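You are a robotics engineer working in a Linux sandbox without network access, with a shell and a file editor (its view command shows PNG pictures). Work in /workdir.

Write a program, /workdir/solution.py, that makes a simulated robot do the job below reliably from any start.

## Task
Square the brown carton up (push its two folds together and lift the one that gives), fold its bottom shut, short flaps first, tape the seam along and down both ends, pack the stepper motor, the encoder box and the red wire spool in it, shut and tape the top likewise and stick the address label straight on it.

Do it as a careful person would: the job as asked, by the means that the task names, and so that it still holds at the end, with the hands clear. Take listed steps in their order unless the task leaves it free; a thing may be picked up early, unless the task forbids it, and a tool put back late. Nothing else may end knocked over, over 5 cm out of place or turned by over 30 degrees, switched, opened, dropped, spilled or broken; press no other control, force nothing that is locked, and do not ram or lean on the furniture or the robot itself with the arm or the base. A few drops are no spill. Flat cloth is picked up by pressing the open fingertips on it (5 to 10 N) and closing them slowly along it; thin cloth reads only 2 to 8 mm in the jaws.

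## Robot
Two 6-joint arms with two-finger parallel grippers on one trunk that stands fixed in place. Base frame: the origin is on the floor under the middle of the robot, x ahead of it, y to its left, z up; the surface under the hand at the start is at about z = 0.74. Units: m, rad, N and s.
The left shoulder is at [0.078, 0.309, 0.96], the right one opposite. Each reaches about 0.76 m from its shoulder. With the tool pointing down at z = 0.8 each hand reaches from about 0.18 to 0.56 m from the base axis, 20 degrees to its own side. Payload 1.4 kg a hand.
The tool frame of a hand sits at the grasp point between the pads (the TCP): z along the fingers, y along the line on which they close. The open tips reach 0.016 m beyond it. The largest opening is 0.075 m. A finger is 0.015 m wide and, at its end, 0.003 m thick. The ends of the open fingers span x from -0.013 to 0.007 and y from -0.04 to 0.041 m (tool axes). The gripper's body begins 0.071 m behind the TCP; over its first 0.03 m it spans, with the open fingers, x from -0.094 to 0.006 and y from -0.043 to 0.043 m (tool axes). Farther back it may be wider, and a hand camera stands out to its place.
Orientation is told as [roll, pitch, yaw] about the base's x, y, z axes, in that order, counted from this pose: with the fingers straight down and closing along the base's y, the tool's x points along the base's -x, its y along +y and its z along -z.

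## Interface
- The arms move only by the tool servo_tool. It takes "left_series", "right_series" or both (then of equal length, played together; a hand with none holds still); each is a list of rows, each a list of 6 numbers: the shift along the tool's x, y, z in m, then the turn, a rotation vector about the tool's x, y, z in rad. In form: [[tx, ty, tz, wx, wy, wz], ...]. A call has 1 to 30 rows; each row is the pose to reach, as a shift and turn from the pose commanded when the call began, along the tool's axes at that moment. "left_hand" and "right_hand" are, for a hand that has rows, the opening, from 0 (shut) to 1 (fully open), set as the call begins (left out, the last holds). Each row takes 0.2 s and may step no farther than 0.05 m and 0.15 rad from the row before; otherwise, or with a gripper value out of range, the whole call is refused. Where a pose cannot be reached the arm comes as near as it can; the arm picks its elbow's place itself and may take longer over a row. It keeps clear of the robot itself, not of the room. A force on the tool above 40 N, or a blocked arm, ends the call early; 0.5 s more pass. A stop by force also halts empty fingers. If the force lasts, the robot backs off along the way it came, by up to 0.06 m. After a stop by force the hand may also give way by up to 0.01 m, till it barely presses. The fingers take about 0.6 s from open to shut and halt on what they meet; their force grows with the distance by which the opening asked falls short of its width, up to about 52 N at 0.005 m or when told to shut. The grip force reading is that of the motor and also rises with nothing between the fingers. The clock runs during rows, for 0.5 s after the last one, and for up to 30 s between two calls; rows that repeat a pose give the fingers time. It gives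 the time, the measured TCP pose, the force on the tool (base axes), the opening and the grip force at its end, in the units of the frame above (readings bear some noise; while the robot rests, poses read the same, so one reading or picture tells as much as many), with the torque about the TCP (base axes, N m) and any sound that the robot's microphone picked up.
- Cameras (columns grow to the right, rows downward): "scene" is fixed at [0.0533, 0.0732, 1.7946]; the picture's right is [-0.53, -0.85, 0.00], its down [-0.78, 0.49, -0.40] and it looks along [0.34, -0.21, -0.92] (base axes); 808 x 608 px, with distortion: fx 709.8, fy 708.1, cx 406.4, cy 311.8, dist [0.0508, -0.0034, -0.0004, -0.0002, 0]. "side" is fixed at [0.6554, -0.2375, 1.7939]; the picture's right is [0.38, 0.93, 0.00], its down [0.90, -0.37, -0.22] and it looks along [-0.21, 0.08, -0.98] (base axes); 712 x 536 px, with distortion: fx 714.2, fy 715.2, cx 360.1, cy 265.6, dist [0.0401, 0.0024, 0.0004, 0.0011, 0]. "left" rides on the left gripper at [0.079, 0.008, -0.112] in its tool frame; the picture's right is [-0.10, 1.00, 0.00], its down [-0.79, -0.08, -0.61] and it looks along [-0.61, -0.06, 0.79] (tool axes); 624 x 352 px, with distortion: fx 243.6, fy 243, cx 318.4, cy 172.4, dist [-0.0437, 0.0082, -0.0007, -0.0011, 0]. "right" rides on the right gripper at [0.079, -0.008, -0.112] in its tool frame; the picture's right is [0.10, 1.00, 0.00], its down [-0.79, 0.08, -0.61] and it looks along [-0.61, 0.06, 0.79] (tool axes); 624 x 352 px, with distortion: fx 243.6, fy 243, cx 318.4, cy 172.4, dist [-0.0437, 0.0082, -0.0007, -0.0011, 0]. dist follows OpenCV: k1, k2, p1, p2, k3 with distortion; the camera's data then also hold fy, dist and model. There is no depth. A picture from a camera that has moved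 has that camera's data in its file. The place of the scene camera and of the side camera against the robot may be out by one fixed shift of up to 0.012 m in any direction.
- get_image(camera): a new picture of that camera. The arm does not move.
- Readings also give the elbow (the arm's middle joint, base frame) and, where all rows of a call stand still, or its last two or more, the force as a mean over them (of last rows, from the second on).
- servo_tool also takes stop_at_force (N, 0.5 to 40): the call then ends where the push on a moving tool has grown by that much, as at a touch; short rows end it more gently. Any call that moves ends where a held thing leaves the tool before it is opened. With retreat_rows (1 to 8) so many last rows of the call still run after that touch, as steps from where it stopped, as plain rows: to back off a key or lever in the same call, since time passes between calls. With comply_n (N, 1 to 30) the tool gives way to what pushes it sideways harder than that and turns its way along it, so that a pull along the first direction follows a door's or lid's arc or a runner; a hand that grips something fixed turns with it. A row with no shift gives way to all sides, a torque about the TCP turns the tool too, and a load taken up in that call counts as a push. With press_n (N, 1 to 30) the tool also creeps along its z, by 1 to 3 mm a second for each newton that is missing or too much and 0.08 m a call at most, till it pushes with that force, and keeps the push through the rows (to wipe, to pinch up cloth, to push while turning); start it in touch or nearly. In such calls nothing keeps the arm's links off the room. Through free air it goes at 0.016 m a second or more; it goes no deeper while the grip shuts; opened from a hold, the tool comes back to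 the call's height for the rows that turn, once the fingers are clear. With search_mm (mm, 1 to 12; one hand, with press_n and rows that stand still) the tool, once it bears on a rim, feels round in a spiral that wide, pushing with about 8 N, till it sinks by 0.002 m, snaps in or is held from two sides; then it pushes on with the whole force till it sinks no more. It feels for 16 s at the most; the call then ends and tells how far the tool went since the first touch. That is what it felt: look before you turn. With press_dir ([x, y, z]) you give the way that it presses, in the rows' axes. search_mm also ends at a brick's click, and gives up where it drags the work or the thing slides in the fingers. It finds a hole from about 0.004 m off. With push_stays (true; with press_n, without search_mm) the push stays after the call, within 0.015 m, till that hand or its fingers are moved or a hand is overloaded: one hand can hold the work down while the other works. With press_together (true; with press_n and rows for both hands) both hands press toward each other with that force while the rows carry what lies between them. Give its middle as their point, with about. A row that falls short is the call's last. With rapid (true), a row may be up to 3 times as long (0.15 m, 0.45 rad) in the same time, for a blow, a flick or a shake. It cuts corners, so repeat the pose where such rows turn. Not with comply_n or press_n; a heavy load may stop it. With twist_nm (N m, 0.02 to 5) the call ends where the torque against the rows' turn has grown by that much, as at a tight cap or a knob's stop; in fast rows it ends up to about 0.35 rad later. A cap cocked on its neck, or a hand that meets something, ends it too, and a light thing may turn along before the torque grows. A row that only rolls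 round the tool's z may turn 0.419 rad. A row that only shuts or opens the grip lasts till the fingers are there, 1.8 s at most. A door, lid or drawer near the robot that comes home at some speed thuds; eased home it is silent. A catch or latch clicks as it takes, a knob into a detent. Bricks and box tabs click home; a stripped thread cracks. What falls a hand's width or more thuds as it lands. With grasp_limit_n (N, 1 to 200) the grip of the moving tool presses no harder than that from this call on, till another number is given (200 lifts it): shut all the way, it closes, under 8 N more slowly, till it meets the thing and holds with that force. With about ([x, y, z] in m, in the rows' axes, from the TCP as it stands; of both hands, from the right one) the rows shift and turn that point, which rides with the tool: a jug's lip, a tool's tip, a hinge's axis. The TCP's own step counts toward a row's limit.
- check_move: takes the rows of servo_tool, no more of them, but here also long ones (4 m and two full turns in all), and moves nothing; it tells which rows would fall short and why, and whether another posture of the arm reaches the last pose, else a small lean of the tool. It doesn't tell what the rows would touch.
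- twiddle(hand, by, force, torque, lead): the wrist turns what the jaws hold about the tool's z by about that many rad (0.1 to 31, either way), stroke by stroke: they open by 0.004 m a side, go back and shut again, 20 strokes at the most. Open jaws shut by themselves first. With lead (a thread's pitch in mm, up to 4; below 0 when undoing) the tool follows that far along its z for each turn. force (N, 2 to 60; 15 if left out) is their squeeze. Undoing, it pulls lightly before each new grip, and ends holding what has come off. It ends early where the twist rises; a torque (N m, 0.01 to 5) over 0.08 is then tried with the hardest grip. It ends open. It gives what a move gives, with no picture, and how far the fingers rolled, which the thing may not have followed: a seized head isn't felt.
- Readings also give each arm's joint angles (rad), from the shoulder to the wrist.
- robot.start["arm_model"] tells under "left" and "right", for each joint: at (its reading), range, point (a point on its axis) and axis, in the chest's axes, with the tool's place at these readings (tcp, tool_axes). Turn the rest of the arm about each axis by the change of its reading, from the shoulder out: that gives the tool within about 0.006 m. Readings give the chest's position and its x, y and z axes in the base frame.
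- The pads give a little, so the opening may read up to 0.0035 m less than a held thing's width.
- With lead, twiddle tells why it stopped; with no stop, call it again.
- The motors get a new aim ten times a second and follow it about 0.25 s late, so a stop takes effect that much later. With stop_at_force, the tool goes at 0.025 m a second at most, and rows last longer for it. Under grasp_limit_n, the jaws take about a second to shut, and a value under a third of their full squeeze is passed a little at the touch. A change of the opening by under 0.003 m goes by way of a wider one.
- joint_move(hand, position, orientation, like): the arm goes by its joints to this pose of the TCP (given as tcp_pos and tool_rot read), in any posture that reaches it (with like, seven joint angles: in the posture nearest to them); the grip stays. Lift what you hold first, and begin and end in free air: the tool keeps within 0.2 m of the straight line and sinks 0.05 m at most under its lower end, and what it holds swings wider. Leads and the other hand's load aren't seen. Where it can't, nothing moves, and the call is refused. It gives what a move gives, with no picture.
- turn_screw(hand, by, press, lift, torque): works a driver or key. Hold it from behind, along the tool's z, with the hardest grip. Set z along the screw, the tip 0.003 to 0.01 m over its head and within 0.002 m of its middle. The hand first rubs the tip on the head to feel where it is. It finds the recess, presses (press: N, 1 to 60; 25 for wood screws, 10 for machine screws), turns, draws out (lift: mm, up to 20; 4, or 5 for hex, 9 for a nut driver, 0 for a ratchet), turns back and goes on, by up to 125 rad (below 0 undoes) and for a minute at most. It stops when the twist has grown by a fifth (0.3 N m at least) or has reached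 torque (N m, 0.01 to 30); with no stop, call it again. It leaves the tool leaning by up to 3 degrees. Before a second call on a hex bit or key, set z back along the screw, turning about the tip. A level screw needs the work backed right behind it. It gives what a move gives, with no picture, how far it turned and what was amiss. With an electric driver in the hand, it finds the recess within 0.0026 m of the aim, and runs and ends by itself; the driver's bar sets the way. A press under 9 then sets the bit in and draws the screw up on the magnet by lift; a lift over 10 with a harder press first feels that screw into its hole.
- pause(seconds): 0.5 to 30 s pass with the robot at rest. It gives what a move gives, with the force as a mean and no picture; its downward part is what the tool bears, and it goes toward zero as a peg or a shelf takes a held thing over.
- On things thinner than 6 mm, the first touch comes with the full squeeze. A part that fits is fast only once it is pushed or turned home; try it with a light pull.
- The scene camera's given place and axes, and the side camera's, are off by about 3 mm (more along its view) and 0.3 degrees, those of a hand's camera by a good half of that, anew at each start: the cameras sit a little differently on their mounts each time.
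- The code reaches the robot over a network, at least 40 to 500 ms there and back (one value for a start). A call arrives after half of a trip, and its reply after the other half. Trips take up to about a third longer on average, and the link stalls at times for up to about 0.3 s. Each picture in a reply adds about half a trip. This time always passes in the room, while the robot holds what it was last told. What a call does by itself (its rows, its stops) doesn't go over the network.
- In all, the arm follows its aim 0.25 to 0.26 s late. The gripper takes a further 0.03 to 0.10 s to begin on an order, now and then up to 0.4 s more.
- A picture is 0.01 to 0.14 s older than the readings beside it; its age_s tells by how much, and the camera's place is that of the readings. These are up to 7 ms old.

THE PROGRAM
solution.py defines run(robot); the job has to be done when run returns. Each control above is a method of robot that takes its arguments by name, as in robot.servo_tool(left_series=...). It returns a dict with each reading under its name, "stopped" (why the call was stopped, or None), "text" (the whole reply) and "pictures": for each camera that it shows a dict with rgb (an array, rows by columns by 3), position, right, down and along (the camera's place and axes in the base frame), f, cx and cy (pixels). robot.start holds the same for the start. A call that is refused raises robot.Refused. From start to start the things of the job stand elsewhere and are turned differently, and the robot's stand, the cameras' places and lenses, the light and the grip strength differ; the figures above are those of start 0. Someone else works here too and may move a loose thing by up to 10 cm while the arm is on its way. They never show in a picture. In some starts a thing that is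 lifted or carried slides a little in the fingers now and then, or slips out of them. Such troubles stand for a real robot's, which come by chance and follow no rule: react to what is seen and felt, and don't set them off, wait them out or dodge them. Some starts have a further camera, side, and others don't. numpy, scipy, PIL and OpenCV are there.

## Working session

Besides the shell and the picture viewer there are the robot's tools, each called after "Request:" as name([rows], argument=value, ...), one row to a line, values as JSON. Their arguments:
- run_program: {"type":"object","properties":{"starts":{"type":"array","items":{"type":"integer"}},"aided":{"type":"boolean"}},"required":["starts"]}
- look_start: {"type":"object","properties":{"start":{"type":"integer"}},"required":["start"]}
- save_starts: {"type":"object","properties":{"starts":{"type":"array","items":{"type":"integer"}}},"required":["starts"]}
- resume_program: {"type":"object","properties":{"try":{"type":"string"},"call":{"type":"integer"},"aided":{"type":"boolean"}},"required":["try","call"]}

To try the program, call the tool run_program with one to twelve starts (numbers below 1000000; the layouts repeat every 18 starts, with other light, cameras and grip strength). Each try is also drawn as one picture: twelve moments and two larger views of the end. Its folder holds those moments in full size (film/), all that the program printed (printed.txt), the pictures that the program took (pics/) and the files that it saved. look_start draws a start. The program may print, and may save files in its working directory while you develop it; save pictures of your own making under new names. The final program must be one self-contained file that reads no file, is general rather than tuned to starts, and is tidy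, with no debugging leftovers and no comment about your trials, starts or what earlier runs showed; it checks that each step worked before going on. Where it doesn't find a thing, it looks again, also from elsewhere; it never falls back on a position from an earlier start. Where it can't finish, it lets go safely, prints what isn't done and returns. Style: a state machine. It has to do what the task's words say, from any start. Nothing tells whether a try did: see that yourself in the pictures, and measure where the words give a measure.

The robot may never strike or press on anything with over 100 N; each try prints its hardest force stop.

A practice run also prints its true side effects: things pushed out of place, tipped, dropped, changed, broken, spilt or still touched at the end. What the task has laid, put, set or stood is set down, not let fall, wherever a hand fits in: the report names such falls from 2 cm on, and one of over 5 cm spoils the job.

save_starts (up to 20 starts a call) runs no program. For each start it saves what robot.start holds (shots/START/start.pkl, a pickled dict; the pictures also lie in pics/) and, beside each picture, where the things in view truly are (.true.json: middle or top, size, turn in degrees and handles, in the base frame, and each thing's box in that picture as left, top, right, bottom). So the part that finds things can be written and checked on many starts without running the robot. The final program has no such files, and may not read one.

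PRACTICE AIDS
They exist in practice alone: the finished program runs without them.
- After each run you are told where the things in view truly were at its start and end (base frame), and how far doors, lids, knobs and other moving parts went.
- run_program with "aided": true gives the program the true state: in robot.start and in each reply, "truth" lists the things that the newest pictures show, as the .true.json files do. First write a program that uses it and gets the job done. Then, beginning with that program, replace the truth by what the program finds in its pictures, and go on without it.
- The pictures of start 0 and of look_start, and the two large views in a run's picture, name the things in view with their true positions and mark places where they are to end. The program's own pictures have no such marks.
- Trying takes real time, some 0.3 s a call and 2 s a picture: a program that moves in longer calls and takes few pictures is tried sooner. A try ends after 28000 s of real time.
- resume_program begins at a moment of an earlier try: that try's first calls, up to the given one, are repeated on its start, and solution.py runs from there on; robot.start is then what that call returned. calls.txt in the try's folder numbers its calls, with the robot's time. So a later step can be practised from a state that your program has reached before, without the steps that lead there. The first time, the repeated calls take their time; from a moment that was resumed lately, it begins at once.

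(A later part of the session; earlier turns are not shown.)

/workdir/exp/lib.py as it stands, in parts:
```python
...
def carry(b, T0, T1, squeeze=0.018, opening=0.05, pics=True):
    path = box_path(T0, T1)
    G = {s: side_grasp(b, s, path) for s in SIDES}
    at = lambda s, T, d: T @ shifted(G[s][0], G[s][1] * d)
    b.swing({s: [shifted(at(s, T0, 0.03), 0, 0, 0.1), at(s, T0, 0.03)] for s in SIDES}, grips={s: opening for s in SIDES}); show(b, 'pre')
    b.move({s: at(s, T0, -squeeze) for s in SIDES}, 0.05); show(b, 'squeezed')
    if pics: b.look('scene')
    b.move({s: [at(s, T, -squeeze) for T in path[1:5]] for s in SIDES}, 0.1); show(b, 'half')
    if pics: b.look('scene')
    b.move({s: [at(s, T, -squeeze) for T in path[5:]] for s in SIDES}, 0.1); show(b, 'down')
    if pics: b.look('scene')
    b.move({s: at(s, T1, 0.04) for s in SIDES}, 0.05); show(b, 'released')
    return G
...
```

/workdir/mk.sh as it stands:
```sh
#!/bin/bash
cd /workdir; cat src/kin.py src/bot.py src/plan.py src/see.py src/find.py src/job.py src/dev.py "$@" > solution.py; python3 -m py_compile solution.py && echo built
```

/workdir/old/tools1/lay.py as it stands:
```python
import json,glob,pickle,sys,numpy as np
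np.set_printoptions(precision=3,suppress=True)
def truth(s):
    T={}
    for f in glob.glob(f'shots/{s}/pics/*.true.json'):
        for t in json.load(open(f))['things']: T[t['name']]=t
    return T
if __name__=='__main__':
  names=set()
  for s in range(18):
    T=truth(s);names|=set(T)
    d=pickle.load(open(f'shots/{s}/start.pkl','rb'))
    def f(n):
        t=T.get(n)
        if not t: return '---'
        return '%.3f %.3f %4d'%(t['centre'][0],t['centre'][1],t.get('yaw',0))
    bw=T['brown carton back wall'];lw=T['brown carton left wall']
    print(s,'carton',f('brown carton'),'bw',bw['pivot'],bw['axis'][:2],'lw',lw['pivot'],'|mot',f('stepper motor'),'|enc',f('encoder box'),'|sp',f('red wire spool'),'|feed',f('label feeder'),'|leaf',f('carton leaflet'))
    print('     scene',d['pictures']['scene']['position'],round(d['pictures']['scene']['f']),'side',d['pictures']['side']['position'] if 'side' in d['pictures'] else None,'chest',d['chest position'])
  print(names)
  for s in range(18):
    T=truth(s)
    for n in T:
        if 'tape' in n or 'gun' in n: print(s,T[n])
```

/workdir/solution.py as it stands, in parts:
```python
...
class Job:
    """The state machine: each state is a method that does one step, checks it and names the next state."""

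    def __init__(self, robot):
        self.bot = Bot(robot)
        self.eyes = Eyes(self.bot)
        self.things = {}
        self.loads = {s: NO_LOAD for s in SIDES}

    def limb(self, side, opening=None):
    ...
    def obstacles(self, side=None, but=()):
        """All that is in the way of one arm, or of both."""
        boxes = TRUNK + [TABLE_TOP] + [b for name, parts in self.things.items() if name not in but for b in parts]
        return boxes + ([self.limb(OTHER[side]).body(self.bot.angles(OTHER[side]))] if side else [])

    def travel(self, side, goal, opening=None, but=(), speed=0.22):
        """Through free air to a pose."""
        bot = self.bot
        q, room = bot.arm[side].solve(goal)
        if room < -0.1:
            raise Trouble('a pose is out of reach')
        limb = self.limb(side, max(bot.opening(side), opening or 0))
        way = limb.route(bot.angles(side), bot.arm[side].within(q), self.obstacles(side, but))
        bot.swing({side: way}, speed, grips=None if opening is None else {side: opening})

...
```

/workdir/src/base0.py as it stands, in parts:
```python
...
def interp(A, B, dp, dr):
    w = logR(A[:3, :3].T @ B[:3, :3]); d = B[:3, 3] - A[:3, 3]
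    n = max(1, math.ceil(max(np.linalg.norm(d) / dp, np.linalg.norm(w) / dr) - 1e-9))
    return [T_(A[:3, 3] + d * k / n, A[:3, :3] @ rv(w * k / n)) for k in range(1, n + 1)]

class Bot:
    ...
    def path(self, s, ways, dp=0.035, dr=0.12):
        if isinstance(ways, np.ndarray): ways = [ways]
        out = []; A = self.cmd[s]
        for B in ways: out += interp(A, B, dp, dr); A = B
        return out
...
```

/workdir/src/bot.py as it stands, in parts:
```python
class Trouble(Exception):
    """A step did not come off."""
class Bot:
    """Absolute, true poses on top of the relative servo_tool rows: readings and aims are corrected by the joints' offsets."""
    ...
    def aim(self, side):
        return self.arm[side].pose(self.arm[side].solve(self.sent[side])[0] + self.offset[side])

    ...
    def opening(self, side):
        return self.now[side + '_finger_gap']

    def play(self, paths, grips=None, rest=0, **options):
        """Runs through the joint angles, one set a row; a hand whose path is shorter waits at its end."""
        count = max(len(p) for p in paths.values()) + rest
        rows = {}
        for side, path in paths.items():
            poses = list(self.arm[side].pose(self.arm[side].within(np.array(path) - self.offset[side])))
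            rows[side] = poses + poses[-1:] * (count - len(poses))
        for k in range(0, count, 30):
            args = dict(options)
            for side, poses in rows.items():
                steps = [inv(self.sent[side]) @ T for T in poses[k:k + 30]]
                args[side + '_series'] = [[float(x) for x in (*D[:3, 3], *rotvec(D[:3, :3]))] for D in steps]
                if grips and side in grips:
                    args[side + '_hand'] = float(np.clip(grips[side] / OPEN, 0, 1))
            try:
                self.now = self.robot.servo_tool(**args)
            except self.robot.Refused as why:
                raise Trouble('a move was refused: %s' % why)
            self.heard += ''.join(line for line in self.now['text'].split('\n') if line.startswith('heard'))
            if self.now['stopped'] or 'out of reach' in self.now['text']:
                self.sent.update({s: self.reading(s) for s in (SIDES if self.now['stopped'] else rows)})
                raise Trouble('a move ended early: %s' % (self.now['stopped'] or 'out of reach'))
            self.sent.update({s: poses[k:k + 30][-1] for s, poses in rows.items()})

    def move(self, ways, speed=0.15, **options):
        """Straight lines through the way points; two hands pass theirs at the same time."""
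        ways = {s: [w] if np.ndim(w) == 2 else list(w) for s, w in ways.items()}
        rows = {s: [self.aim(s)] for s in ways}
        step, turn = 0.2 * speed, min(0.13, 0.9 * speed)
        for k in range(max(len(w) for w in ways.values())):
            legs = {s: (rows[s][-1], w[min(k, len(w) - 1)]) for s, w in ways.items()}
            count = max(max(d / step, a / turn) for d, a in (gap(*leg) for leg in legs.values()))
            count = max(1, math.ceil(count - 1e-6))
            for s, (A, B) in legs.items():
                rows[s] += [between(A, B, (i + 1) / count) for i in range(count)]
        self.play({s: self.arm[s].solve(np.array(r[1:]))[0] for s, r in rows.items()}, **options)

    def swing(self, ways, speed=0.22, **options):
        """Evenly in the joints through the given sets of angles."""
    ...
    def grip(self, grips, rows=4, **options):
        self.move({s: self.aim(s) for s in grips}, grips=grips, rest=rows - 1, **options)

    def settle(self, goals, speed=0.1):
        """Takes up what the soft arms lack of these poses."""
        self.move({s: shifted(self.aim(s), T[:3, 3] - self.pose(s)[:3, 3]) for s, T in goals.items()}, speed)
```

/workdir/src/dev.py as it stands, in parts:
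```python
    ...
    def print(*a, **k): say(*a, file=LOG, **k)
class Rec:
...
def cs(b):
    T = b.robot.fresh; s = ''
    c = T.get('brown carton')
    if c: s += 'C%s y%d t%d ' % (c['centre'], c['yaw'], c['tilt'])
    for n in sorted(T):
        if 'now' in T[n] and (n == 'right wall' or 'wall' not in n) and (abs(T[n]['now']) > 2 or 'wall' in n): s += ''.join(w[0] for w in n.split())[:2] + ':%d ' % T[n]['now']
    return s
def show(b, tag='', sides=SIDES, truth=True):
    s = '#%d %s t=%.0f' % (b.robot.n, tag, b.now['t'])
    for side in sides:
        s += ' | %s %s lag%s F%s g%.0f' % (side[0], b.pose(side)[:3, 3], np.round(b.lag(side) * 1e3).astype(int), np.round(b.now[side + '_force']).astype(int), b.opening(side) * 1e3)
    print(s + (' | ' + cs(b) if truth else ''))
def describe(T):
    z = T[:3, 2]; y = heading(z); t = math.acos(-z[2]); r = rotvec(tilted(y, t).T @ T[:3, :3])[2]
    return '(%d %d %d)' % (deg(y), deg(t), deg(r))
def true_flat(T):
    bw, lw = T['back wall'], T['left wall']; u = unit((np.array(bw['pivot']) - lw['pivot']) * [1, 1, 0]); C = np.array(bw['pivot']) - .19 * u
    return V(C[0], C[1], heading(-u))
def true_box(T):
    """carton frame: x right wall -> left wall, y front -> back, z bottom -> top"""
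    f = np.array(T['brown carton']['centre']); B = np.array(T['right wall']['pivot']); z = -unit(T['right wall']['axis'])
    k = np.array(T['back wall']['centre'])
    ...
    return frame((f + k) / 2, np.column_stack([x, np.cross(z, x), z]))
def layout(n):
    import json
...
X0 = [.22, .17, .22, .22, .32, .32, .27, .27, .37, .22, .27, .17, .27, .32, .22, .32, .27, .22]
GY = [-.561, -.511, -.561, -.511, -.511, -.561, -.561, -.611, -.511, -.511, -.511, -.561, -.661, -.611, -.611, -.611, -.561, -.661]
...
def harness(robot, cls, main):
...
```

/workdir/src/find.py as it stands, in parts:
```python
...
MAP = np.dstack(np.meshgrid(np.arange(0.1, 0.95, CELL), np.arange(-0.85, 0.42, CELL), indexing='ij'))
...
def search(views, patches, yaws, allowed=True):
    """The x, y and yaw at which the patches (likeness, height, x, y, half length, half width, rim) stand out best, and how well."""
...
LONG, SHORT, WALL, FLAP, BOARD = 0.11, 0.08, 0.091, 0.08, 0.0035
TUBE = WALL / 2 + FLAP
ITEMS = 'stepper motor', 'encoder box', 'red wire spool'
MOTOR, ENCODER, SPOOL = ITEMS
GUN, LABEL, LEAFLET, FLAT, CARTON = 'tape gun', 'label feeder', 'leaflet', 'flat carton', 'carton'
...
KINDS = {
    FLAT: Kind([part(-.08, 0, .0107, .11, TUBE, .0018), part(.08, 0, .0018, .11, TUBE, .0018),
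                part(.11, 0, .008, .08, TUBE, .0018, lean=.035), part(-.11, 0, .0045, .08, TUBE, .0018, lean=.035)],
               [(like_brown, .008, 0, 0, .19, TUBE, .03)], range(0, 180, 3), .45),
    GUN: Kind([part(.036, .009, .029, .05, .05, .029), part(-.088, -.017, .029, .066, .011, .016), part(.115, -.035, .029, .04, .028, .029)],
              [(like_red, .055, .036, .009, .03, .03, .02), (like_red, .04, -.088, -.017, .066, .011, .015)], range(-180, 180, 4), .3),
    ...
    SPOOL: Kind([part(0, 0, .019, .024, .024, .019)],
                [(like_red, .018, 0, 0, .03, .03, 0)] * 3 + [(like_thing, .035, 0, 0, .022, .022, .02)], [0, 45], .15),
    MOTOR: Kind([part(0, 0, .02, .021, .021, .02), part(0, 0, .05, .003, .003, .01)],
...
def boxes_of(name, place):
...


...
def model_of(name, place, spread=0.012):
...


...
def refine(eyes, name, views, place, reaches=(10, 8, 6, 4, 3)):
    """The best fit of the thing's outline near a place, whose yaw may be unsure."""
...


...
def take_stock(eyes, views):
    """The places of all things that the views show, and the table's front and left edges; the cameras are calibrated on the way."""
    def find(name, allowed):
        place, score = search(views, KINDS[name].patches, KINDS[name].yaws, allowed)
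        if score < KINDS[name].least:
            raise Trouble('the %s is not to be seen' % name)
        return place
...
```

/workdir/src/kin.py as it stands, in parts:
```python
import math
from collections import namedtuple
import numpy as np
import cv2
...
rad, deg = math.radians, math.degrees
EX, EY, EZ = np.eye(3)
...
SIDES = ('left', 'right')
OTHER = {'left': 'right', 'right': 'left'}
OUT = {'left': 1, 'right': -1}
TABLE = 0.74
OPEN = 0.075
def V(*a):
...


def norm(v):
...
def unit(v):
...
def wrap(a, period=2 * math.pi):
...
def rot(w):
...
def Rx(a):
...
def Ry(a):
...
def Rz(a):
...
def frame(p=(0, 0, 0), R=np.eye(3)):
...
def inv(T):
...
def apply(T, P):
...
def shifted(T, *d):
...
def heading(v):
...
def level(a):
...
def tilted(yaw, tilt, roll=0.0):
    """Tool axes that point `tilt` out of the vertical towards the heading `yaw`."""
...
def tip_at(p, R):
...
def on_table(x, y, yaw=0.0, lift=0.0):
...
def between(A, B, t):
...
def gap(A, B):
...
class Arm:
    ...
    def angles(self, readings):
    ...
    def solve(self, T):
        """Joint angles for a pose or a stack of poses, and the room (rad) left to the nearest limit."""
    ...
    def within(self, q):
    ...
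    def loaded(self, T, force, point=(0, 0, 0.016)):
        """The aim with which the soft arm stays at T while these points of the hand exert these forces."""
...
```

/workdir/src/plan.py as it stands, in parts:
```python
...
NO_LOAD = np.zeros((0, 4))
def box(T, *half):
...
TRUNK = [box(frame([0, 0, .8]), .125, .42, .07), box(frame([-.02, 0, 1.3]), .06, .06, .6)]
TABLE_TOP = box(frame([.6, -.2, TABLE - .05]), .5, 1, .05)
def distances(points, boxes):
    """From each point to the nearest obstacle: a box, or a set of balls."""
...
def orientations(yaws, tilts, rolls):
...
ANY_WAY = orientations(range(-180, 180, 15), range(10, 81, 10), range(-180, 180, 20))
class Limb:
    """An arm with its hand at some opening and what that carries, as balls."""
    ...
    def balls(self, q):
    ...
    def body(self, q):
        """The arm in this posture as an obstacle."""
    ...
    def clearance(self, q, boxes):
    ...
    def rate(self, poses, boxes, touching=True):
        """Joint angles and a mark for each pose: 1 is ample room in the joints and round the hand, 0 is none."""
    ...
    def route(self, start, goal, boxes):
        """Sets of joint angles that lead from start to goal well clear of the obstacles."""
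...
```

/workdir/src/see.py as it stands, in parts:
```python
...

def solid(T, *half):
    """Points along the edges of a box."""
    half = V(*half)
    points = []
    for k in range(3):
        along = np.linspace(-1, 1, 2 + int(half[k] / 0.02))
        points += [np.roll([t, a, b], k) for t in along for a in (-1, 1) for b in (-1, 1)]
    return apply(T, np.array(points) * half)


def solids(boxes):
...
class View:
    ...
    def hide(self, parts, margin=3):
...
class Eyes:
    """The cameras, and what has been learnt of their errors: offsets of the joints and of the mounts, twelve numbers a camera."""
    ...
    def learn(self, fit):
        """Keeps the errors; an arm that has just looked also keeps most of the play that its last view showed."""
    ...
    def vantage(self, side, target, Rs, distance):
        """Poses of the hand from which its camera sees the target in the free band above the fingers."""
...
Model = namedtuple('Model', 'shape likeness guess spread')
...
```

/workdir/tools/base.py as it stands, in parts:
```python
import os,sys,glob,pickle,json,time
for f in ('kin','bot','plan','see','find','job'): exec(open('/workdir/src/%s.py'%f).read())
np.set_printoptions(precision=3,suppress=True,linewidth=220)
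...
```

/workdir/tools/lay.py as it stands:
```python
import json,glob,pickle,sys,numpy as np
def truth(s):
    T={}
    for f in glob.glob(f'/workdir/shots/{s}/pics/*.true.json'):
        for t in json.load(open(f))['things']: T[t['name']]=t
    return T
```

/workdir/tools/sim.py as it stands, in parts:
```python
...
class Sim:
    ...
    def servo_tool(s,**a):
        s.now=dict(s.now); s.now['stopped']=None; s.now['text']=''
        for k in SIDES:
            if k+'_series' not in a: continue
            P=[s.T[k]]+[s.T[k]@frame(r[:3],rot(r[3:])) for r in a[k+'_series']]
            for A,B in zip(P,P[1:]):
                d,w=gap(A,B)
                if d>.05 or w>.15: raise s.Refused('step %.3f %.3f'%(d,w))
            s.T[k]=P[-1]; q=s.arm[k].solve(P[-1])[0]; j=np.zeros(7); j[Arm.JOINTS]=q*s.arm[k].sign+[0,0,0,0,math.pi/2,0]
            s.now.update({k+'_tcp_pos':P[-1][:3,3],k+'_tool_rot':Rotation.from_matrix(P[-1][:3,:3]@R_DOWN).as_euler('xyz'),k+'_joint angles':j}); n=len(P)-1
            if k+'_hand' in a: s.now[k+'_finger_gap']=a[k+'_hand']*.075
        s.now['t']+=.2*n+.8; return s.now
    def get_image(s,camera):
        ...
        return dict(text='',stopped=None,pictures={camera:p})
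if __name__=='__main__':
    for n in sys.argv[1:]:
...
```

```bash
cd /workdir && python3 - <<'E'
s=open('src/see.py').read()
s=s.replace('''def solid(T, *half):
    """Points along the edges of a box."""
    half = V(*half)
    points = []
    for k in range(3):
        along = np.linspace(-1, 1, 2 + int(half[k] / 0.02))
        points += [np.roll([t, a, b], k) for t in along for a in (-1, 1) for b in (-1, 1)]
    return apply(T, np.array(points) * half)
''','''@lru_cache(None)
def edges(*half):
    return V(*[np.roll([t, a, b], k) for k in range(3) for t in np.linspace(-1, 1, 2 + int(half[k] / 0.02)) for a in (-1, 1) for b in (-1, 1)]) * half


def solid(T, *half):
    """Points along the edges of a box."""
    return apply(T, edges(*half))
''')
open('src/see.py','w').write(s)
s=open('src/kin.py').read()
s=s.replace("from collections import namedtuple\n","from collections import Counter, namedtuple\nfrom functools import lru_cache\n")
open('src/kin.py','w').write(s)
s=open('src/find.py').read()
s=s.replace("[0, 45], .15),","[0, 45], .07),")
open('src/find.py','w').write(s)
E
cat > src/carton.py <<'E'


STANDING, LYING, UPENDED = 0, -math.pi / 2, -math.pi
LEFT_END, FAR_SIDE, RIGHT_END, NEAR_SIDE = range(4)


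class Carton(namedtuple('Carton', 'stance sealed numbers')):
    """The opened carton. Its x runs along its length and its z to the end that is worked on; the other end may be sealed.

    The stance is its turn about x; the numbers are x, y, yaw, shear and the folds of the four flaps at that end."""

    def changed(self, **values):
        numbers = self.numbers.copy()
        for name, value in values.items():
            numbers[{'place': slice(0, 3), 'shear': 3, 'folds': slice(4, 8)}[name]] = value
        return self._replace(numbers=numbers)

    def walls(self):
        """The middle of each wall's inner face, with x pointing out."""
        shear = self.numbers[3]
        across = SHORT * level(math.pi / 2 + shear)
        return [frame(LONG * EX, Rz(shear)), frame(-across, Rz(-math.pi / 2)), frame(-LONG * EX, Rz(math.pi + shear)), frame(across, Rz(math.pi / 2))]

    def panels(self):
        """Walls and flaps in the carton's own frame."""
        panels = []
        for k, wall in enumerate(self.walls()):
            width = LONG if k % 2 else SHORT
            panels.append((wall @ frame([BOARD / 2, 0, 0]), V(BOARD / 2, width, WALL / 2)))
            for end, fold in ((1, self.numbers[4 + k]), (-1, self.sealed * math.pi / 2)):
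                hinge = wall @ frame([0, 0, end * WALL / 2], Ry(-end * fold))
                panels.append((hinge @ frame([BOARD / 2, 0, end * FLAP / 2]), V(BOARD / 2, width - .002, FLAP / 2)))
        return panels

    def grounded(self, T):
        """The pose, raised or lowered until the carton rests on the table."""
        low = min((T @ P)[2, 3] - np.abs((T @ P)[2, :3]) @ half for P, half in self.panels())
        return shifted(T, 0, 0, TABLE - low)

    def pose(self):
        return self.grounded(on_table(*self.numbers[:3]) @ frame(R=Rx(self.stance)))

    def rim(self):
        return self.pose() @ frame([0, 0, WALL / 2])

    def hinge(self, k, fold):
        """A flap's frame at its hinge: z runs up the flap and x out of its outer face."""
        return self.pose() @ self.walls()[k] @ frame([0, 0, WALL / 2], Ry(-fold))

    def boxes(self):
        T = self.pose()
        return [box(T @ P, *half) for P, half in self.panels()]

    def model(self, spread):
        return Model(lambda numbers: solids(self._replace(numbers=numbers).boxes()), like_card, self.numbers, spread)
E
cat > src/job.py <<'E'


UNKNOWN = [box(frame([.65, -.2, .7]), .5, 1, .125), box(frame([.85, -.25, .9]), .3, .35, .11)]
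# Postures (degrees) from which the hands' cameras cover the table.
SURVEY = {'right': [(29, 1, 91, 75, 34, -105), (6, 25, 100, 41, 54, -96), (-1, -18, 114, 74, 5, -25), (-51, 7, 125, 40, -63, 93)],
          'left': [(4, 13, 115, 47, 54, -97), (-21, 5, 86, 79, 11, 10), (-53, -3, 100, 62, -24, 95), (-48, 38, 60, 75, -44, 78)]}


class Bench:
    """What is known of the table, and the ways of moving over it and looking at it."""

    def __init__(self, robot):
        self.bot = Bot(robot)
        self.eyes = Eyes(self.bot)
        self.places, self.carton = {}, None
        self.front = self.left = None
        self.loads = {s: NO_LOAD for s in SIDES}

    def limb(self, side, opening=None):
        return Limb(self.bot.arm[side], self.bot.opening(side) if opening is None else opening, self.loads[side])

    def boxes(self, but=()):
        boxes = [b for name, place in self.places.items() if name not in but for b in boxes_of(name, place)]
        return boxes + (self.carton.boxes() if self.carton and CARTON not in but else [])

    def obstacles(self, side=None, but=()):
        """All that is in the way of one arm, or of both."""
        boxes = TRUNK + [TABLE_TOP] + (self.boxes(but) if self.places else UNKNOWN)
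        return boxes + ([self.limb(OTHER[side]).body(self.bot.angles(OTHER[side]))] if side else [])

    def travel(self, side, goal, opening=None, but=(), speed=0.22):
        """Through free air to a pose."""
        bot = self.bot
        q, room = bot.arm[side].solve(goal)
        if room < -0.1:
            raise Trouble('a pose is out of reach')
        limb = self.limb(side, max(bot.opening(side), opening or 0))
        way = limb.route(bot.angles(side), bot.arm[side].within(q), self.obstacles(side, but))
        bot.swing({side: way}, speed, grips=None if opening is None else {side: opening})

    def park(self, *sides):
        for side in sides:
            spot = tip_at(V(.27, .5 * OUT[side], .98), tilted(rad(25) * OUT[side], rad(25)))
            if gap(self.bot.pose(side), spot)[0] > 0.04:
                self.travel(side, spot)

    def look(self, side, target, distances, slope=30, bearing=None):
        """A picture of the target by this hand's camera, at about that slope to the vertical and towards that bearing."""
        bot = self.bot
        poses = np.concatenate([self.eyes.vantage(side, target, ANY_WAY, d) for d in distances])
        ray = target - (poses @ self.eyes.mount[side])[:, :3, 3]
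        amiss = (np.arccos(-ray[:, 2] / np.linalg.norm(ray, axis=1)) - rad(slope)) ** 2
        if bearing is not None:
            amiss += 0.25 * wrap(np.arctan2(ray[:, 1], ray[:, 0]) - bearing) ** 2
        keep = np.argsort(amiss)[:len(amiss) // 3]
        q, mark = self.limb(side).rate(poses[keep], self.obstacles(side), False)
        far = 0.1 * ((q - bot.angles(side)) ** 2).sum(1)
        self.travel(side, poses[keep[np.argmin(6 * (1 - mark) ** 2 + 4 * amiss[keep] + far)]])
        return self.shoot(side)

    def shoot(self, camera):
        return self.eyes.shoot(camera)

    def overview(self):
        """Pictures of the whole table."""
        self.park('left')
        views = []
        for side in ('right', 'left'):
            for posture in SURVEY[side]:
                self.travel(side, self.bot.arm[side].pose(np.radians(posture)), 0.0)
                views.append(self.shoot(side))
            if side == 'right':
                self.park(side)
                views += [self.shoot(camera) for camera in self.eyes.fixed]
        return views

    def free_cells(self, margin, but=()):
        """The cells of the map that lie on the table and this far from all things."""
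        points = np.dstack([MAP, np.full(MAP.shape[:2], TABLE + 0.02)])
        inside = (MAP[..., 0] > self.front + margin) & (MAP[..., 1] < self.left - margin) & (MAP[..., 1] > self.places[GUN][1] - 0.12)
        inside &= (MAP - self.places[LEAFLET][:2]) @ level(self.places[LEAFLET][2])[:2] < 0.1
        return inside & (distances(points, [(T, half + 0.03 * EZ) for T, half in self.boxes(but)]) > margin)

    def locate(self, name, views):
        """Finds a thing in these views, at its place or near it; tells how far it was from there."""
        known = self.places[name]
        for view in views:
            view.hide(solids(self.carton.boxes()) if self.carton else [], 1)
        fit = self.eyes.fit(views, [model_of(name, known)], (20, 14, 10, 6, 4, 3))
        if fit.share < SURE:
            near = self.free_cells(0.0, [name]) & (np.linalg.norm(MAP - known[:2], axis=-1) < 0.15)
            yaws = [y for y in KINDS[name].yaws if name in ITEMS or abs(wrap(rad(y) - known[2], math.pi if name == FLAT else 2 * math.pi)) < 0.7]
            place = search(views, KINDS[name].patches, yaws, near)[0]
            if name == FLAT:
                place[2] = known[2] + wrap(place[2] - known[2], math.pi)
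            fit = max(fit, refine(self.eyes, name, views, place, (20, 14, 10, 6, 4, 3)), key=lambda f: f.share)
        self.trace(name, fit)
        if fit.share < LIKELY:
            return None
        self.eyes.learn(fit)
        self.places[name] = fit.numbers
        return norm(fit.numbers[:2] - known[:2])

    def sight(self, name, sides, distances):
        """Looks at a thing from near by; where it isn't found, from farther off and from elsewhere."""
        for slope, more in ((30, 0), (15, .1), (45, .06)):
            target = on_table(*self.places[name], .02)[:3, 3]
            moved = self.locate(name, [self.look(side, target, np.add(distances, more), slope) for side in sides])
            if moved is not None:
                return moved
        raise Trouble('the %s is not to be seen' % name)

    def track(self, views, spread):
        """Fits the carton to these views; tells whether that came off."""
        fit = self.eyes.fit(views, [self.carton.model(spread)], (30, 20, 14, 10, 6, 4))
        self.trace(CARTON, fit)
        if fit.share > LIKELY:
            self.eyes.learn(fit)
            self.carton = self.carton._replace(numbers=fit.numbers)
        return fit.share > LIKELY

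    def trace(self, name, fit):
        pass


SURE, LIKELY = 0.6, 0.4


def grasps(name):
    """Poses of the hand on an item, in the item's frame."""
    yaws = {ENCODER: (0, 180), MOTOR: range(0, 360, 90), SPOOL: range(0, 360, 15)}[name]
    return frame([0, 0, 2 * KINDS[name].parts[0][1][2] - 0.01], orientations(yaws, range(0, 41, 8), [0]))


def load_of(name, grasp):
    """An item in the hand, as balls."""
    half = KINDS[name].parts[0][1]
    centres = [(x, 0, half[2]) for x in {half[1] - half[0], half[0] - half[1]}]
    return np.array([(*p, half[1] + 0.004) for p in apply(inv(grasp), centres)])


class Job(Bench):
    """The state machine: each state is a method that does one step, checks it and names the next state."""

    def survey(self):
        self.places, self.front, self.left = take_stock(self.eyes, self.overview())
        return 'make_room'

    def flat_spot(self):
        """Where the flat carton is opened: across the robot, between the tape gun and the items."""
        foot = self.places[LEAFLET][0]
        return V(min(max(0.42, self.front + 0.13), foot - 0.16), self.places[GUN][1] + 0.32, math.pi / 2)

    def work_spot(self):
        return V(np.clip(0.44, self.front + 0.11, self.front + 0.21), np.clip(self.places[GUN][1] + 0.38, -0.25, -0.15), math.pi / 2)

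    def wanted_room(self):
        """How far each cell of the map lies outside the room that the work on the carton takes."""
        spot = self.work_spot()
        boxes = [box(on_table(*spot), 0.2, 0.17, 1)]
        if FLAT in self.places:
            start, goal = self.places[FLAT], self.flat_spot()
            goal[2] = start[2] + wrap(goal[2] - start[2])
            boxes += [box(on_table(*place), 0.195, TUBE + 0.005, 1) for place in np.linspace(start, goal, 7)]
            boxes.append(box(on_table(*goal) @ frame([0.22, 0, 0]), 0.04, 0.1, 1))
        return distances(np.dstack([MAP, np.full(MAP.shape[:2], TABLE)]), boxes)

    def make_room(self):
        room = self.wanted_room()
        spare = {name: room.flat[np.linalg.norm(MAP - self.places[name][:2], axis=-1).argmin()] for name in ITEMS}
        name = min(spare, key=spare.get)
        if spare[name] > 0.04:
            return 'align'
        self.set_aside(name)
        return 'make_room'

    def set_aside(self, name):
        """Puts an item on a free spot out of the carton's way, where the right hand can take it."""
        shoulder = self.bot.arm['right'].base[:2]
        cost = np.linalg.norm(MAP - shoulder, axis=-1) + 6 * np.maximum(0.06 - self.wanted_room(), 0)
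        cost += sum(weight * ~self.free_cells(margin, [name]) for margin, weight in ((0.03, 5), (0.042, 0.2), (0.055, 0.06), (0.07, 0.03)))
        cost += 5 * (np.linalg.norm(MAP - self.bot.arm['left'].base[:2], axis=-1) > 0.57) + 5 * (MAP[..., 0] < 0.2)
        spot = MAP.reshape(-1, 2)[cost.argmin()]
        goals = [on_table(*spot, heading(spot - shoulder) + rad(turn)) for turn in (0, 180, 15, -15, 195, 165, 30, -30, 210, 150)]
        self.park('right')
        grasp, goal = self.take('left', name, goals, self.obstacles('left', [name]))
        self.put('left', name, grasp, goal)
        self.places[name] = V(*spot, heading(goal[:3, 0]))

    def choose_grasp(self, side, name, goals, boxes):
        """The grasp and the goal with which the hand has most room, both in taking the item and in putting it down."""
        G = grasps(name)
        q, first = self.limb(side, OPEN).rate(on_table(*self.places[name]) @ G, self.obstacles(None, [name]), False)
        last = self.limb(side, 0.062).rate(np.array(goals)[:, None] @ G, boxes, False)[1].reshape(len(goals), -1)
        mark = np.minimum(np.minimum(first, last), 0.8)
        i, j = np.unravel_index((mark - 0.03 * ((q - self.bot.angles(side)) ** 2).sum(1) - 0.003 * np.arange(len(goals))[:, None]).argmax(), mark.shape)
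        return G[j], goals[i], mark[i, j]

    def take(self, side, name, goals, boxes):
        """Picks an item up, with a grasp that also suits one of the goals; gives that grasp and goal."""
        bot = self.bot
        for _ in range(4):
            grasp = self.choose_grasp(side, name, goals, boxes)[0]
            T = on_table(*self.places[name]) @ grasp
            self.travel(side, shifted(self.eyes.vantage(side, T[:3, 3], T[:3, :3], 0.19), 0, 0, 0.01), OPEN)
            moved = self.locate(name, [self.shoot(side)])
            if moved is None:
                self.sight(name, [side], (0.22, 0.26))
            elif moved < 0.025:
                break
        grasp, goal, mark = self.choose_grasp(side, name, goals, boxes)
        T = on_table(*self.places[name]) @ grasp
        self.note('take', name, describe(T), mark)
        self.travel(side, shifted(T, 0, 0, 0.05))
        bot.settle({side: shifted(T, 0, 0, 0.05)})
        bot.move({side: shifted(bot.aim(side), 0, 0, -0.05)}, 0.08)
        bot.grip({side: 0}, 6, grasp_limit_n=35)
        width = 2 * KINDS[name].parts[0][1][1]
        self.note('gripped', bot.opening(side), (bot.pose(side) - T)[:3, 3])
        if abs(bot.opening(side) - width) > 0.009:
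            self.let_go(side)
            raise Trouble('the %s was not gripped' % name)
        grasp = shifted(grasp, 0, 0, bot.pose(side)[2, 3] - T[2, 3])
        bot.move({side: shifted(bot.aim(side), 0, 0, 0.06)}, 0.1)
        self.loads[side] = load_of(name, grasp)
        return grasp, goal

    def put(self, side, name, grasp, goal):
        bot, T = self.bot, goal @ grasp
        self.travel(side, shifted(T, 0, 0, 0.06), but=[name], speed=0.16)
        bot.move({side: shifted(T, 0, 0, 0.03)}, 0.1)
        bot.settle({side: shifted(T, 0, 0, 0.03)})
        bot.move({side: shifted(bot.aim(side), 0, 0, -0.034)}, 0.06, rest=1)
        self.note('put', bot.opening(side), (bot.pose(side) - T)[:3, 3])
        self.let_go(side, bot.opening(side) + 0.016)

    def let_go(self, side, opening=OPEN):
        self.bot.grip({side: opening}, 3, grasp_limit_n=200)
        self.loads[side] = NO_LOAD
        self.bot.move({side: shifted(self.bot.aim(side), 0, 0, 0.06)}, 0.12)

    def align(self):
        """Slides the flat carton to its spot under two fingertips."""
        bot = self.bot
        self.sight(FLAT, SIDES, (0.24, 0.28))
        start = self.places[FLAT]
        step = self.flat_spot() - start
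        step[2] = wrap(step[2])
        if abs(step[2]) < rad(5) and norm(step[:2]) < 0.025:
            return 'raise_fold'
        if min(self.wanted_room().flat[np.linalg.norm(MAP - self.places[name][:2], axis=-1).argmin()] for name in ITEMS) < 0.025:
            return 'make_room'
        step /= max(1, abs(step[2]) / rad(50))
        ways = {}
        for side in SIDES:
            spots = [V(*(start + t * step)[:2], TABLE + 0.009) + OUT[side] * 0.1 * level(math.pi / 2 + (t - 0.5) * step[2]) for t in np.linspace(0, 1, 5)]
            Rs = orientations(range(-120, 121, 15), (30, 40, 50), (0,))
            Rs = Rs[Rs[:, 1, 2] * OUT[side] < -0.1]
            marks = np.min([self.limb(side, 0).rate(tip_at(p, Rs), self.obstacles(None, [FLAT]))[1] for p in spots], 0)
            ways[side] = [tip_at(p, Rs[np.argmax(marks - 0.1 * Rs[:, 1, 2] * OUT[side])]) for p in spots]
            self.note(side, describe(ways[side][0]), marks.max())
        self.both_to({s: shifted(ways[s][0], 0, 0, 0.03) for s in SIDES}, 0.0)
        drag = lambda s, i: unit((ways[s][-1] - ways[s][0])[:3, 3] + 1e-6) * 1.5 * (i > 0)
        bot.move({s: bot.arm[s].loaded(ways[s][0], -6 * EZ) for s in SIDES}, 0.08)
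        bot.move({s: [bot.arm[s].loaded(T, drag(s, 1) - 6 * EZ) for T in ways[s][1:]] for s in SIDES}, 0.07, rest=1)
        bot.move({s: [ways[s][-1], shifted(ways[s][-1], 0, 0, 0.05)] for s in SIDES}, 0.12)
        self.places[FLAT] = start + step
        return 'align'

    def both_to(self, goals, opening):
        """Both hands to their poses, first the one whose goal is freer of the other arm."""
        def room(side):
            q = self.bot.arm[side].solve(goals[side])[0]
            return self.limb(side).clearance(q[None], self.obstacles(side)[-1:]).min()
        order = sorted(SIDES, key=room, reverse=True)
        if room(order[0]) < 0.02:
            self.park(order[1])
        for side in order:
            self.travel(side, goals[side], opening)

    def raise_fold(self):
        """Pushes the two folds together and lifts the right one, till the carton stands open."""
        bot, F = self.bot, on_table(*self.places[FLAT])
        yaw, half = self.places[FLAT][2], LONG + SHORT
        Rl = self.best('left', apply(F, [half + .01, 0, 0]), [tilted(yaw + math.pi, rad(self.P.get('lt', 35)), rad(roll)) for roll in (-90, 90)])
        Rr = self.best('right', apply(F, [-half - .01, 0, 0]), [tilted(yaw, rad(self.P.get('rt', 12)), rad(roll)) for roll in (90, -90)])

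        def left(shift, push=0.0, down=3.0, lift=0.0):
            return bot.arm['left'].loaded(tip_at(apply(F, [half + .003 - shift, 0, lift]), Rl), -push * F[:3, 0] - down * EZ)

        def right(angle, shift, push=0.0, down=0.0, lift=0.0):
            a, sink = rad(angle), np.interp(angle, (0, 90), (0, 0.025))
            p = V(SHORT - LONG - 2 * SHORT * math.cos(a) - .003 - shift, 0, (2 * SHORT - sink) * math.sin(a) + lift)
            return bot.arm['right'].loaded(tip_at(apply(F, p), Rr), push * F[:3, 0] - down * EZ)
        self.both_to({'left': left(-.02, 0, 0, .03), 'right': right(0, .02, 0, 0, .03)}, 0.0)
        bot.move({'left': left(-.02), 'right': right(0, .02, 0, 3)}, 0.08)
        self.note('down')
        force = self.P.get('f', 10)
        bot.move({'left': [left(0), left(0, force)], 'right': [right(0, 0, 0, 2), right(0, 0, force)]}, 0.05, rest=1)
        self.note('squeezed')
        for a in (4, 8, 14, 22):
            f = np.interp(a, (8, 22), (force, 7))
            bot.move({'left': left(0, f), 'right': right(a, 0, f, -2)}, 0.04)
            self.note('lift', a)
        push = self.P.get('push', 0.1)
        steps = ((35, 5, 0), (50, 4, 0.25), (70, 3, 0.6), (90, 3, 1), (105, 3, 1))
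        bot.move({'left': [left(push * t, f) for _, f, t in steps], 'right': [right(a, push * t, f) for a, f, t in steps]}, 0.08, rest=1)
        self.note('raised')
        bot.move({'left': [left(push), left(push - .03, 0, 0, .03)], 'right': [right(80, push), right(60, push + .03, 0, 0, .04)]}, 0.12)
        self.note('free')
        place = V(*apply(F, [-push + SHORT - SHORT * math.cos(rad(60)), 0, 0])[:2], yaw)
        self.carton = Carton(LYING, False, np.r_[place, rad(-30), np.zeros(4)])
        del self.places[FLAT]
        return 'square_up'

    def best(self, side, tip, Rs, opening=0.0):
        """Of these tool axes, the ones that suit the arm best with its fingertips there."""
        return Rs[self.limb(side, opening).rate(tip_at(tip, np.array(Rs)), self.obstacles(None, [FLAT, CARTON]))[1].argmax()]
E
cat >> src/dev.py <<'E'
def true_places(b):
    T = dict(layout(START)); T.update(b.robot.truth); x0, gy = X0[START % 18], GY[START % 18]; pl = lambda n, d=0: V(*T[n]['centre'][:2], rad(T[n]['yaw'] + d))
    o = {GUN: pl('red tape gun') if 'red tape gun' in T else V(x0 + .224, gy, rad(10)), LABEL: pl('address label', -90), **{n: pl(n) for n in ITEMS}}
    try:
        o[FLAT] = true_flat(T); B = true_box(T); x = B[:3, 0] * np.sign(B[1, 0]); o[CARTON] = V(B[0, 3], B[1, 3], heading(x))
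    except Exception: pass
    return o
PER = {FLAT: 180, ENCODER: 180, MOTOR: 90, SPOOL: 1, CARTON: 180}
def perr(n, p, t): return '%d,%d,%d' % (*((p[:2] - t[:2]) * 1e3).round(), round(deg(wrap(p[2] - t[2], rad(PER.get(n, 360))))))
class Dev(Job):
    P = {}
    def note(self, *a): show(self.bot, ' '.join('%.3f' % x if isinstance(x, float) else str(x) for x in a))
    def trace(self, name, fit):
        t = true_places(self.bot).get(name)
        print('#%d fit %s share %.2f err %s %s%s' % (self.bot.robot.n, name, fit.share, perr(name, fit.numbers, t) if t is not None else '-', np.degrees(fit.numbers[3:]).round().astype(int) if len(fit.numbers) > 3 else '', cs(self.bot) if name == CARTON else ''))
    def drive(self, state, until=None, most=60):
        state = state or self.state
        for _ in range(most):
            self.state = state; self.mark(state)
            if state == until or state is None: return
            self.bot.tag = state; state = getattr(self, state)()
            if self.state == 'survey':
                T = true_places(self.bot); print(' '.join('%s:%s' % (n[:3], perr(n, p, T[n])) for n, p in self.places.items() if n in T))
E
sed -i 's#src/find.py src/job.py#src/find.py src/carton.py src/job.py#' mk.sh; sed -i "s/'find','job'/'find','carton','job'/" tools/base.py
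cat > exp/a1.py <<'E'
def run(robot): harness(robot, Dev, main)
def main(j):
    j.drive('survey', 'square_up')
    b = j.bot; c = j.carton.pose()[:3, 3]
    v = [j.look(s, c, (.26, .3), 45, 0.3 * -OUT[s]) for s in SIDES]
    j.track(v, [.02, .02, .1, .4, .02, .02, .02, .02])
E
./mk.sh exp/a1.py; sed -n '/^class Sim/,$p' tools/sim.py | head -5
```

```text
built
class Sim:
    class Refused(Exception): pass
    def __init__(s,n):
        s.start=pickle.load(open(f'/workdir/shots/{n}/start.pkl','rb')); s.start['truth']=list(_truth(n).values()); s.now=dict(s.start); s.arm={k:Arm(s.start,k) for k in SIDES}
        s.T={k:frame(s.start[k+'_tcp_pos'],Rotation.from_euler('xyz',s.start[k+'_tool_rot']).as_matrix()@R_DOWN) for k in SIDES}
```

```bash
cd /workdir && python3 - <<'E'
s=open('tools/sim.py').read()
s=s.replace("""            if k+'_hand' in a: s.now[k+'_finger_gap']=a[k+'_hand']*.075
""","""            if k+'_hand' in a: s.now[k+'_finger_gap']=max(a[k+'_hand']*.075, .046*(a.get('grasp_limit_n',200)<100))
""")
s=s.split("if __name__")[0]+'''
SIM=True
def stock(eyes,views):
    T=layout(START); P={k:v for k,v in true_places(eyes.bot).items() if k!=CARTON}; x0,gy=X0[START%18],GY[START%18]
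    P[LEAFLET]=V(x0+.41,gy+.3,0)
    if 'carton leaflet' in T: t=T['carton leaflet']; y=rad(t['yaw']+90); P[LEAFLET]=V(*(t['centre'][:2]-.0965*level(y)[:2]),y)
    return P,x0,gy+.79
take_stock=stock
Dev.locate=lambda s,n,v:0.0
Dev.track=lambda s,*a,**k:True
Dev.shoot=lambda s,c:None
Dev.note=lambda s,*a:print(' ',*['%.2f'%x if isinstance(x,float) else x for x in a if not isinstance(x,np.ndarray)],end=';') if any(isinstance(x,str) and '(' in x for x in a) else None
if os.path.exists('/workdir/tools/simx.py'): exec(open('/workdir/tools/simx.py').read())
if __name__=='__main__':
    for n in sys.argv[1:]:
        os.chdir('/tmp'); print('--- start',n); START=int(n); run(Sim(int(n)))
'''
open('tools/sim.py','w').write(s)
E
ls shots | tr '\n' ' '; python3 tools/sim.py 0 7 11
```

```text
0 1 10 1000 11 12 123456 13 14 15 16 17 2 2001 22 28 29 3 3002 34 4 40003 46 47 5 500004 52 6 600005 7 700006 8 9 999999 --- start 0
== #0 t=0 survey
tap:0,0,0 lab:0,0,0 ste:0,0,0 enc:0,0,0 red:0,0,0 fla:0,0,0
== #10 t=36 make_room
  take red wire spool (0 0 118) 0.80;== #22 t=55 make_room
  take encoder box (0 0 28) 0.80;== #34 t=74 make_room
== #34 t=74 align
  left (-90 40 0) 1.00;  right (59 40 0) 1.00;== #41 t=90 align
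== #43 t=95 raise_fold
== #53 t=118 square_up
== #55 t=122 end
real 4 s, sim 122
--- start 7
== #0 t=0 survey
tap:0,0,0 lab:0,0,0 ste:0,0,0 enc:0,0,0 red:0,0,0 fla:0,0,0
== #10 t=37 make_room
== #10 t=37 align
  left (-29 40 0) 1.00;  right (59 40 0) 1.00;== #17 t=56 align
== #19 t=60 raise_fold
Traceback (most recent call last):
  File "<string>", line 242, in play
  File "<string>", line 1242, in g
  File "/workdir/tools/sim.py", line 19, in servo_tool
    if d>.05 or w>.15: raise s.Refused('step %.3f %.3f'%(d,w))
                       ^^^^^^^^^^^^^^^^^^^^^^^^^^^^^^^^^^^^^^^
Sim.Refused: step 0.054 0.162

During handling of the above exception, another exception occurred:

Traceback (most recent call last):
  File "<string>", line 1299, in harness
  File "<string>", line 1327, in main
  File "<string>", line 1322, in drive
  File "<string>", line 1211, in raise_fold
  File "<string>", line 262, in move
  File "<string>", line 244, in play
Trouble: a move was refused: step 0.054 0.162

FAILED
== #28 t=79 end
real 1 s, sim 79
--- start 11
== #0 t=0 survey
tap:0,0,0 lab:0,0,0 ste:0,0,0 enc:0,0,0 red:0,0,0 fla:0,0,0
== #10 t=36 make_room
  take stepper motor (0 0 122) 0.80;== #22 t=54 make_room
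  take red wire spool (0 0 158) 0.80;== #34 t=72 make_room
== #34 t=72 align
  left (-59 40 0) 1.00;  right (75 40 0) 1.00;== #41 t=89 align
  left (-90 40 0) 1.00;  right (59 40 0) 1.00;== #48 t=104 align
== #50 t=108 raise_fold
== #60 t=131 square_up
== #62 t=135 end
real 5 s, sim 135
```

```bash
cd /workdir && python3 - <<'E'
s=open('src/bot.py').read()
old=s[s.index("        count = max(len(p) for p in paths.values()) + rest"):s.index("        for k in range(0, count, 30):")]
new='''        count = max(len(p) for p in paths.values()) + rest
        rows = {side: [self.sent[side]] for side in paths}
        for k in range(count):
            legs = {s: (rows[s][-1], self.arm[s].pose(self.arm[s].within(p[min(k, len(p) - 1)] - self.offset[s]))) for s, p in paths.items()}
            self.fill(rows, legs, 0.048, 0.145)
        rows, count = {s: r[1:] for s, r in rows.items()}, max(map(len, rows.values())) - 1
'''
s=s.replace(old,new)
old=s[s.index("            legs = {s: (rows[s][-1], w[min"):s.index("        self.play({s: self.arm[s].solve(np.array(r[1:]))")]
s=s.replace(old,'''            self.fill(rows, {s: (rows[s][-1], w[min(k, len(w) - 1)]) for s, w in ways.items()}, 0.2 * speed, min(0.13, 0.9 * speed))
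''').replace("        step, turn = 0.2 * speed, min(0.13, 0.9 * speed)\n","")
s=s.replace('''    def play(self''','''    @staticmethod
    def fill(rows, legs, step, turn):
        """Adds to each hand's rows as many as the longest leg needs."""
        count = max(1, math.ceil(max(max(d / step, a / turn) for d, a in (gap(*leg) for leg in legs.values())) - 1e-6))
        for side, (A, B) in legs.items():
            rows[side] += [between(A, B, (i + 1) / count) for i in range(count)]

    def play(self''')
open('src/bot.py','w').write(s)
s=open('src/job.py').read()
s=s.replace("min(max(0.42, self.front + 0.13)","min(max(0.4, self.front + 0.13)")
old=s[s.index("        Rl = self.best('left'"):s.index("        def right(angle")]
s=s.replace(old,'''        Rl = self.best('left', apply(F, [half + .01, 0, 0]), [tilted(yaw + math.pi, rad(self.P.get('lt', 35)), rad(roll)) for roll in (-90, 90)])
        Rr = self.best('right', apply(F, [-half - .01, 0, 0]), [tilted(yaw, rad(self.P.get('rt', 12)), rad(roll)) for roll in (90, -90)])

        def left(shift, push=0.0, down=3.0, lift=0.0):
            R = rot(max(shift, 0) * rad(150) * F[:3, 1]) @ Rl
            return bot.arm['left'].loaded(tip_at(apply(F, [half + .003 - shift, 0, lift]), R), -push * F[:3, 0] - down * EZ)

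''')
s=s.replace("push = self.P.get('push', 0.1)","push = next((shift for shift in (.1, .08, .06, .04, .02) if bot.arm['left'].solve(left(shift, 3))[1] > 0.2), 0.0)\n        self.note('push', push, describe(left(push)), describe(left(0)), describe(Rr))")
open('src/job.py','w').write(s)
E
./mk.sh exp/a1.py; python3 tools/sim.py $(seq 0 17) | grep -v "^==\|^tap\|^real" | tr '\n' ' ' | sed 's/--- /\n/g; s/take //g; s/  */ /g' | cut -c1-330
```

```text
built

start 0 red wire spool (0 0 118) 0.80;== #22 t=55 make_room encoder box (0 0 28) 0.80;== #34 t=74 make_room left (-90 40 0) 1.00; right (59 40 0) 1.00;== #41 t=90 align push 0.10 (-90 46 -91) (-90 32 -91) (90 11 89);== #53 t=119 square_up 
start 1 left (-105 40 0) 1.00; right (59 40 0) 1.00;== #17 t=52 align push 0.10 (-90 46 -91) (-90 32 -91) (90 11 89);== #29 t=78 square_up 
start 2 red wire spool (0 0 121) 0.80;== #22 t=58 make_room left (-90 40 0) 1.00; right (59 40 0) 1.00;== #29 t=76 align push 0.10 (-90 46 -91) (-90 32 -91) (90 11 89);== #41 t=104 square_up 
start 3 red wire spool (0 0 120) 0.80;== #22 t=57 make_room left (-90 40 0) 1.00; right (75 40 0) 1.00;== #29 t=75 align push 0.10 (-90 46 -91) (-90 32 -91) (90 11 89);== #41 t=103 square_up 
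start 4 red wire spool (0 0 105) 0.80;== #22 t=57 make_room left (-90 40 0) 1.00; right (59 40 0) 1.00;== #29 t=75 align push 0.10 (-90 46 -91) (-91 32 -91) (90 11 89);== #41 t=102 square_up 
start 5 red wire spool (-40 32 0) 0.80;== #22 t=57 make_room left (-90 40 0) 1.00; right (75 40 0) 1.00;== #29 t=74 align push 0.10 (-90 46 -91) (-91 32 -91) (90 11 89);== #41 t=101 square_up 
start 6 red wire spool (-49 40 0) -0.60;Traceback (most recent call last): File "<string>", line 1304, in harness File "<string>", line 1332, in main File "<string>", line 1327, in drive File "<string>", line 1079, in make_room File "<string>", line 1091, in set_aside File "<string>", line 1119, in File "<string>", line 941, in 
start 7 left (-29 40 0) 1.00; right (59 40 0) 1.00;== #17 t=56 align push 0.10 (-90 46 -91) (-91 32 -91) (90 11 89);== #29 t=81 square_up 
start 8 stepper motor (-104 15 0) 0.80;== #22 t=56 make_room left (-75 40 0) 1.00; right (75 40 0) 1.00;== #29 t=73 align push 0.10 (-90 46 -91) (-91 32 -91) (90 11 89);== #41 t=103 square_up 
start 9 encoder box (0 0 56) 0.80;== #22 t=58 make_room left (-105 40 0) 1.00; right (59 40 0) 1.00;== #29 t=76 align push 0.10 (-90 46 -91) (-90 32 -91) (90 11 89);== #41 t=101 square_up 
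start 10 stepper motor (-65 40 0) -1.28;Traceback (most recent call last): File "<string>", line 1304, in harness File "<string>", line 1332, in main File "<string>", line 1327, in drive File "<string>", line 1079, in make_room File "<string>", line 1091, in set_aside File "<string>", line 1119, in File "<string>", line 941, in 
start 11 stepper motor (0 0 122) 0.80;== #22 t=54 make_room red wire spool (0 0 158) 0.80;== #34 t=72 make_room left (-59 40 0) 1.00; right (75 40 0) 1.00;== #41 t=89 align left (-90 40 0) 1.00; right (59 40 0) 1.00;== #48 t=104 align push 0.10 (-90 46 -91) (-90 32 -91) (90 11 89);== #60 t=131 square_up 
start 12 Traceback (most recent call last): File "<string>", line 1304, in harness File "<string>", line 1332, in main File "<string>", line 1327, in drive File "<string>", line 1079, in make_room File "<string>", line 1091, in set_aside File "<string>", line 1110, in File "<string>", line 941, in travel Trouble: a pose is out o
start 13 left (-59 40 0) 1.00; right (59 40 0) 1.00;== #17 t=52 align push 0.10 (-90 46 -92) (-91 32 -91) (90 11 89);== #29 t=82 square_up 
start 14 stepper motor (0 0 112) 0.80;== #22 t=58 make_room left (-90 40 0) 1.00; right (59 40 0) 1.00;== #29 t=75 align push 0.10 (-90 46 -91) (-91 32 -91) (90 11 89);== #41 t=103 square_up 
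start 15 encoder box (22 40 0) 0.80;== #22 t=56 make_room left (-75 40 0) 1.00; right (59 40 0) 1.00;== #29 t=73 align push 0.10 (-90 46 -91) (-91 32 -91) (89 11 89);== #41 t=103 square_up 
start 16 Traceback (most recent call last): File "<string>", line 1304, in harness File "<string>", line 1332, in main File "<string>", line 1327, in drive File "<string>", line 1079, in make_room File "<string>", line 1091, in set_aside File "<string>", line 1110, in File "<string>", line 941, in travel Trouble: a pose is out o
start 17 red wire spool (0 0 123) 0.80;== #22 t=59 make_room stepper motor (-19 32 0) 0.80;== #34 t=79 make_room encoder box (0 0 0) 0.80;== #46 t=102 make_room left (-90 50 0) 0.37; right (59 40 0) 1.00;== #53 t=119 align push 0.10 (-90 46 -92) (-91 31 -91) (90 11 89);== #65 t=149 square_up 
```

```bash
cd /workdir && cat > tools/g1.py <<'E'
exec(open('/workdir/tools/sim.py').read().split("if __name__")[0])
for START in range(18):
    r=Rec(Sim(START)); j=Dev(r); r.bot=j.bot; j.places,j.front,j.left=stock(j.eyes,0); line=''
    for n in ITEMS:
        out=[]
        for s in SIDES:
            yaws = {ENCODER: (0, 180), MOTOR: range(0, 360, 90), SPOOL: range(0, 360, 15)}[n]
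            for tilts in (range(0,41,8),range(0,57,8)):
                G=frame([0, 0, 2 * KINDS[n].parts[0][1][2] - 0.01], orientations(yaws, tilts, [0])); P=on_table(*j.places[n])@G
                q,m=j.limb(s,OPEN).rate(P,j.obstacles(None,[n]),False); out.append(m.max())
            out.append(j.bot.arm[s].solve(P)[1].max())
        if out[0]<.5: line+=' | %s %s y%d L%s R%s'%(n[:3],j.places[n][:2],deg(j.places[n][2]),np.round(out[:3],1),np.round(out[3:],1))
    print(START,'lab',j.places[LABEL],line)
E
python3 tools/g1.py
```

```text
0 lab [ 0.541  0.103 -3.264] 
1 lab [ 0.51   0.14  -3.386] 
2 lab [ 0.55   0.029 -3.229] 
3 lab [ 0.588  0.142 -3.578] 
4 lab [ 0.664  0.167 -2.793]  | ste [ 0.682 -0.048] y-71 L[-10.1  -5.2  -1.6] R[-1.9  0.6  0.8]
5 lab [ 0.7    0.055 -3.124] 
6 lab [ 0.625  0.092 -3.107]  | red [ 0.627 -0.021] y-4 L[-0.6 -0.3  0.9] R[0.8 0.8 1. ]
7 lab [ 0.615 -0.08  -3.072] 
8 lab [ 0.703  0.131 -3.543] 
9 lab [ 0.563  0.111 -3.142] 
10 lab [ 0.575  0.145 -3.142]  | ste [0.615 0.005] y-65 L[-1.3 -0.3  0.9] R[1. 1. 1.]
11 lab [ 0.483  0.118 -2.915] 
12 lab [ 0.569  0.    -2.775]  | ste [ 0.625 -0.117] y-54 L[-5.9 -0.9 -0.1] R[1.  1.  1.1]
13 lab [ 0.663 -0.031 -3.107]  | enc [0.559 0.105] y74 L[-0.4 -0.4 -0.1] R[-1.3  0.1  0.9]
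14 lab [ 0.542  0.061 -2.862] 
15 lab [ 0.631  0.049 -2.897]  | ste [ 0.668 -0.087] y89 L[-9.5 -4.1 -1.2] R[0.1 0.8 0.9]
16 lab [ 0.58   0.056 -2.635] 
17 lab [ 0.565  0.02  -3.334] 
```

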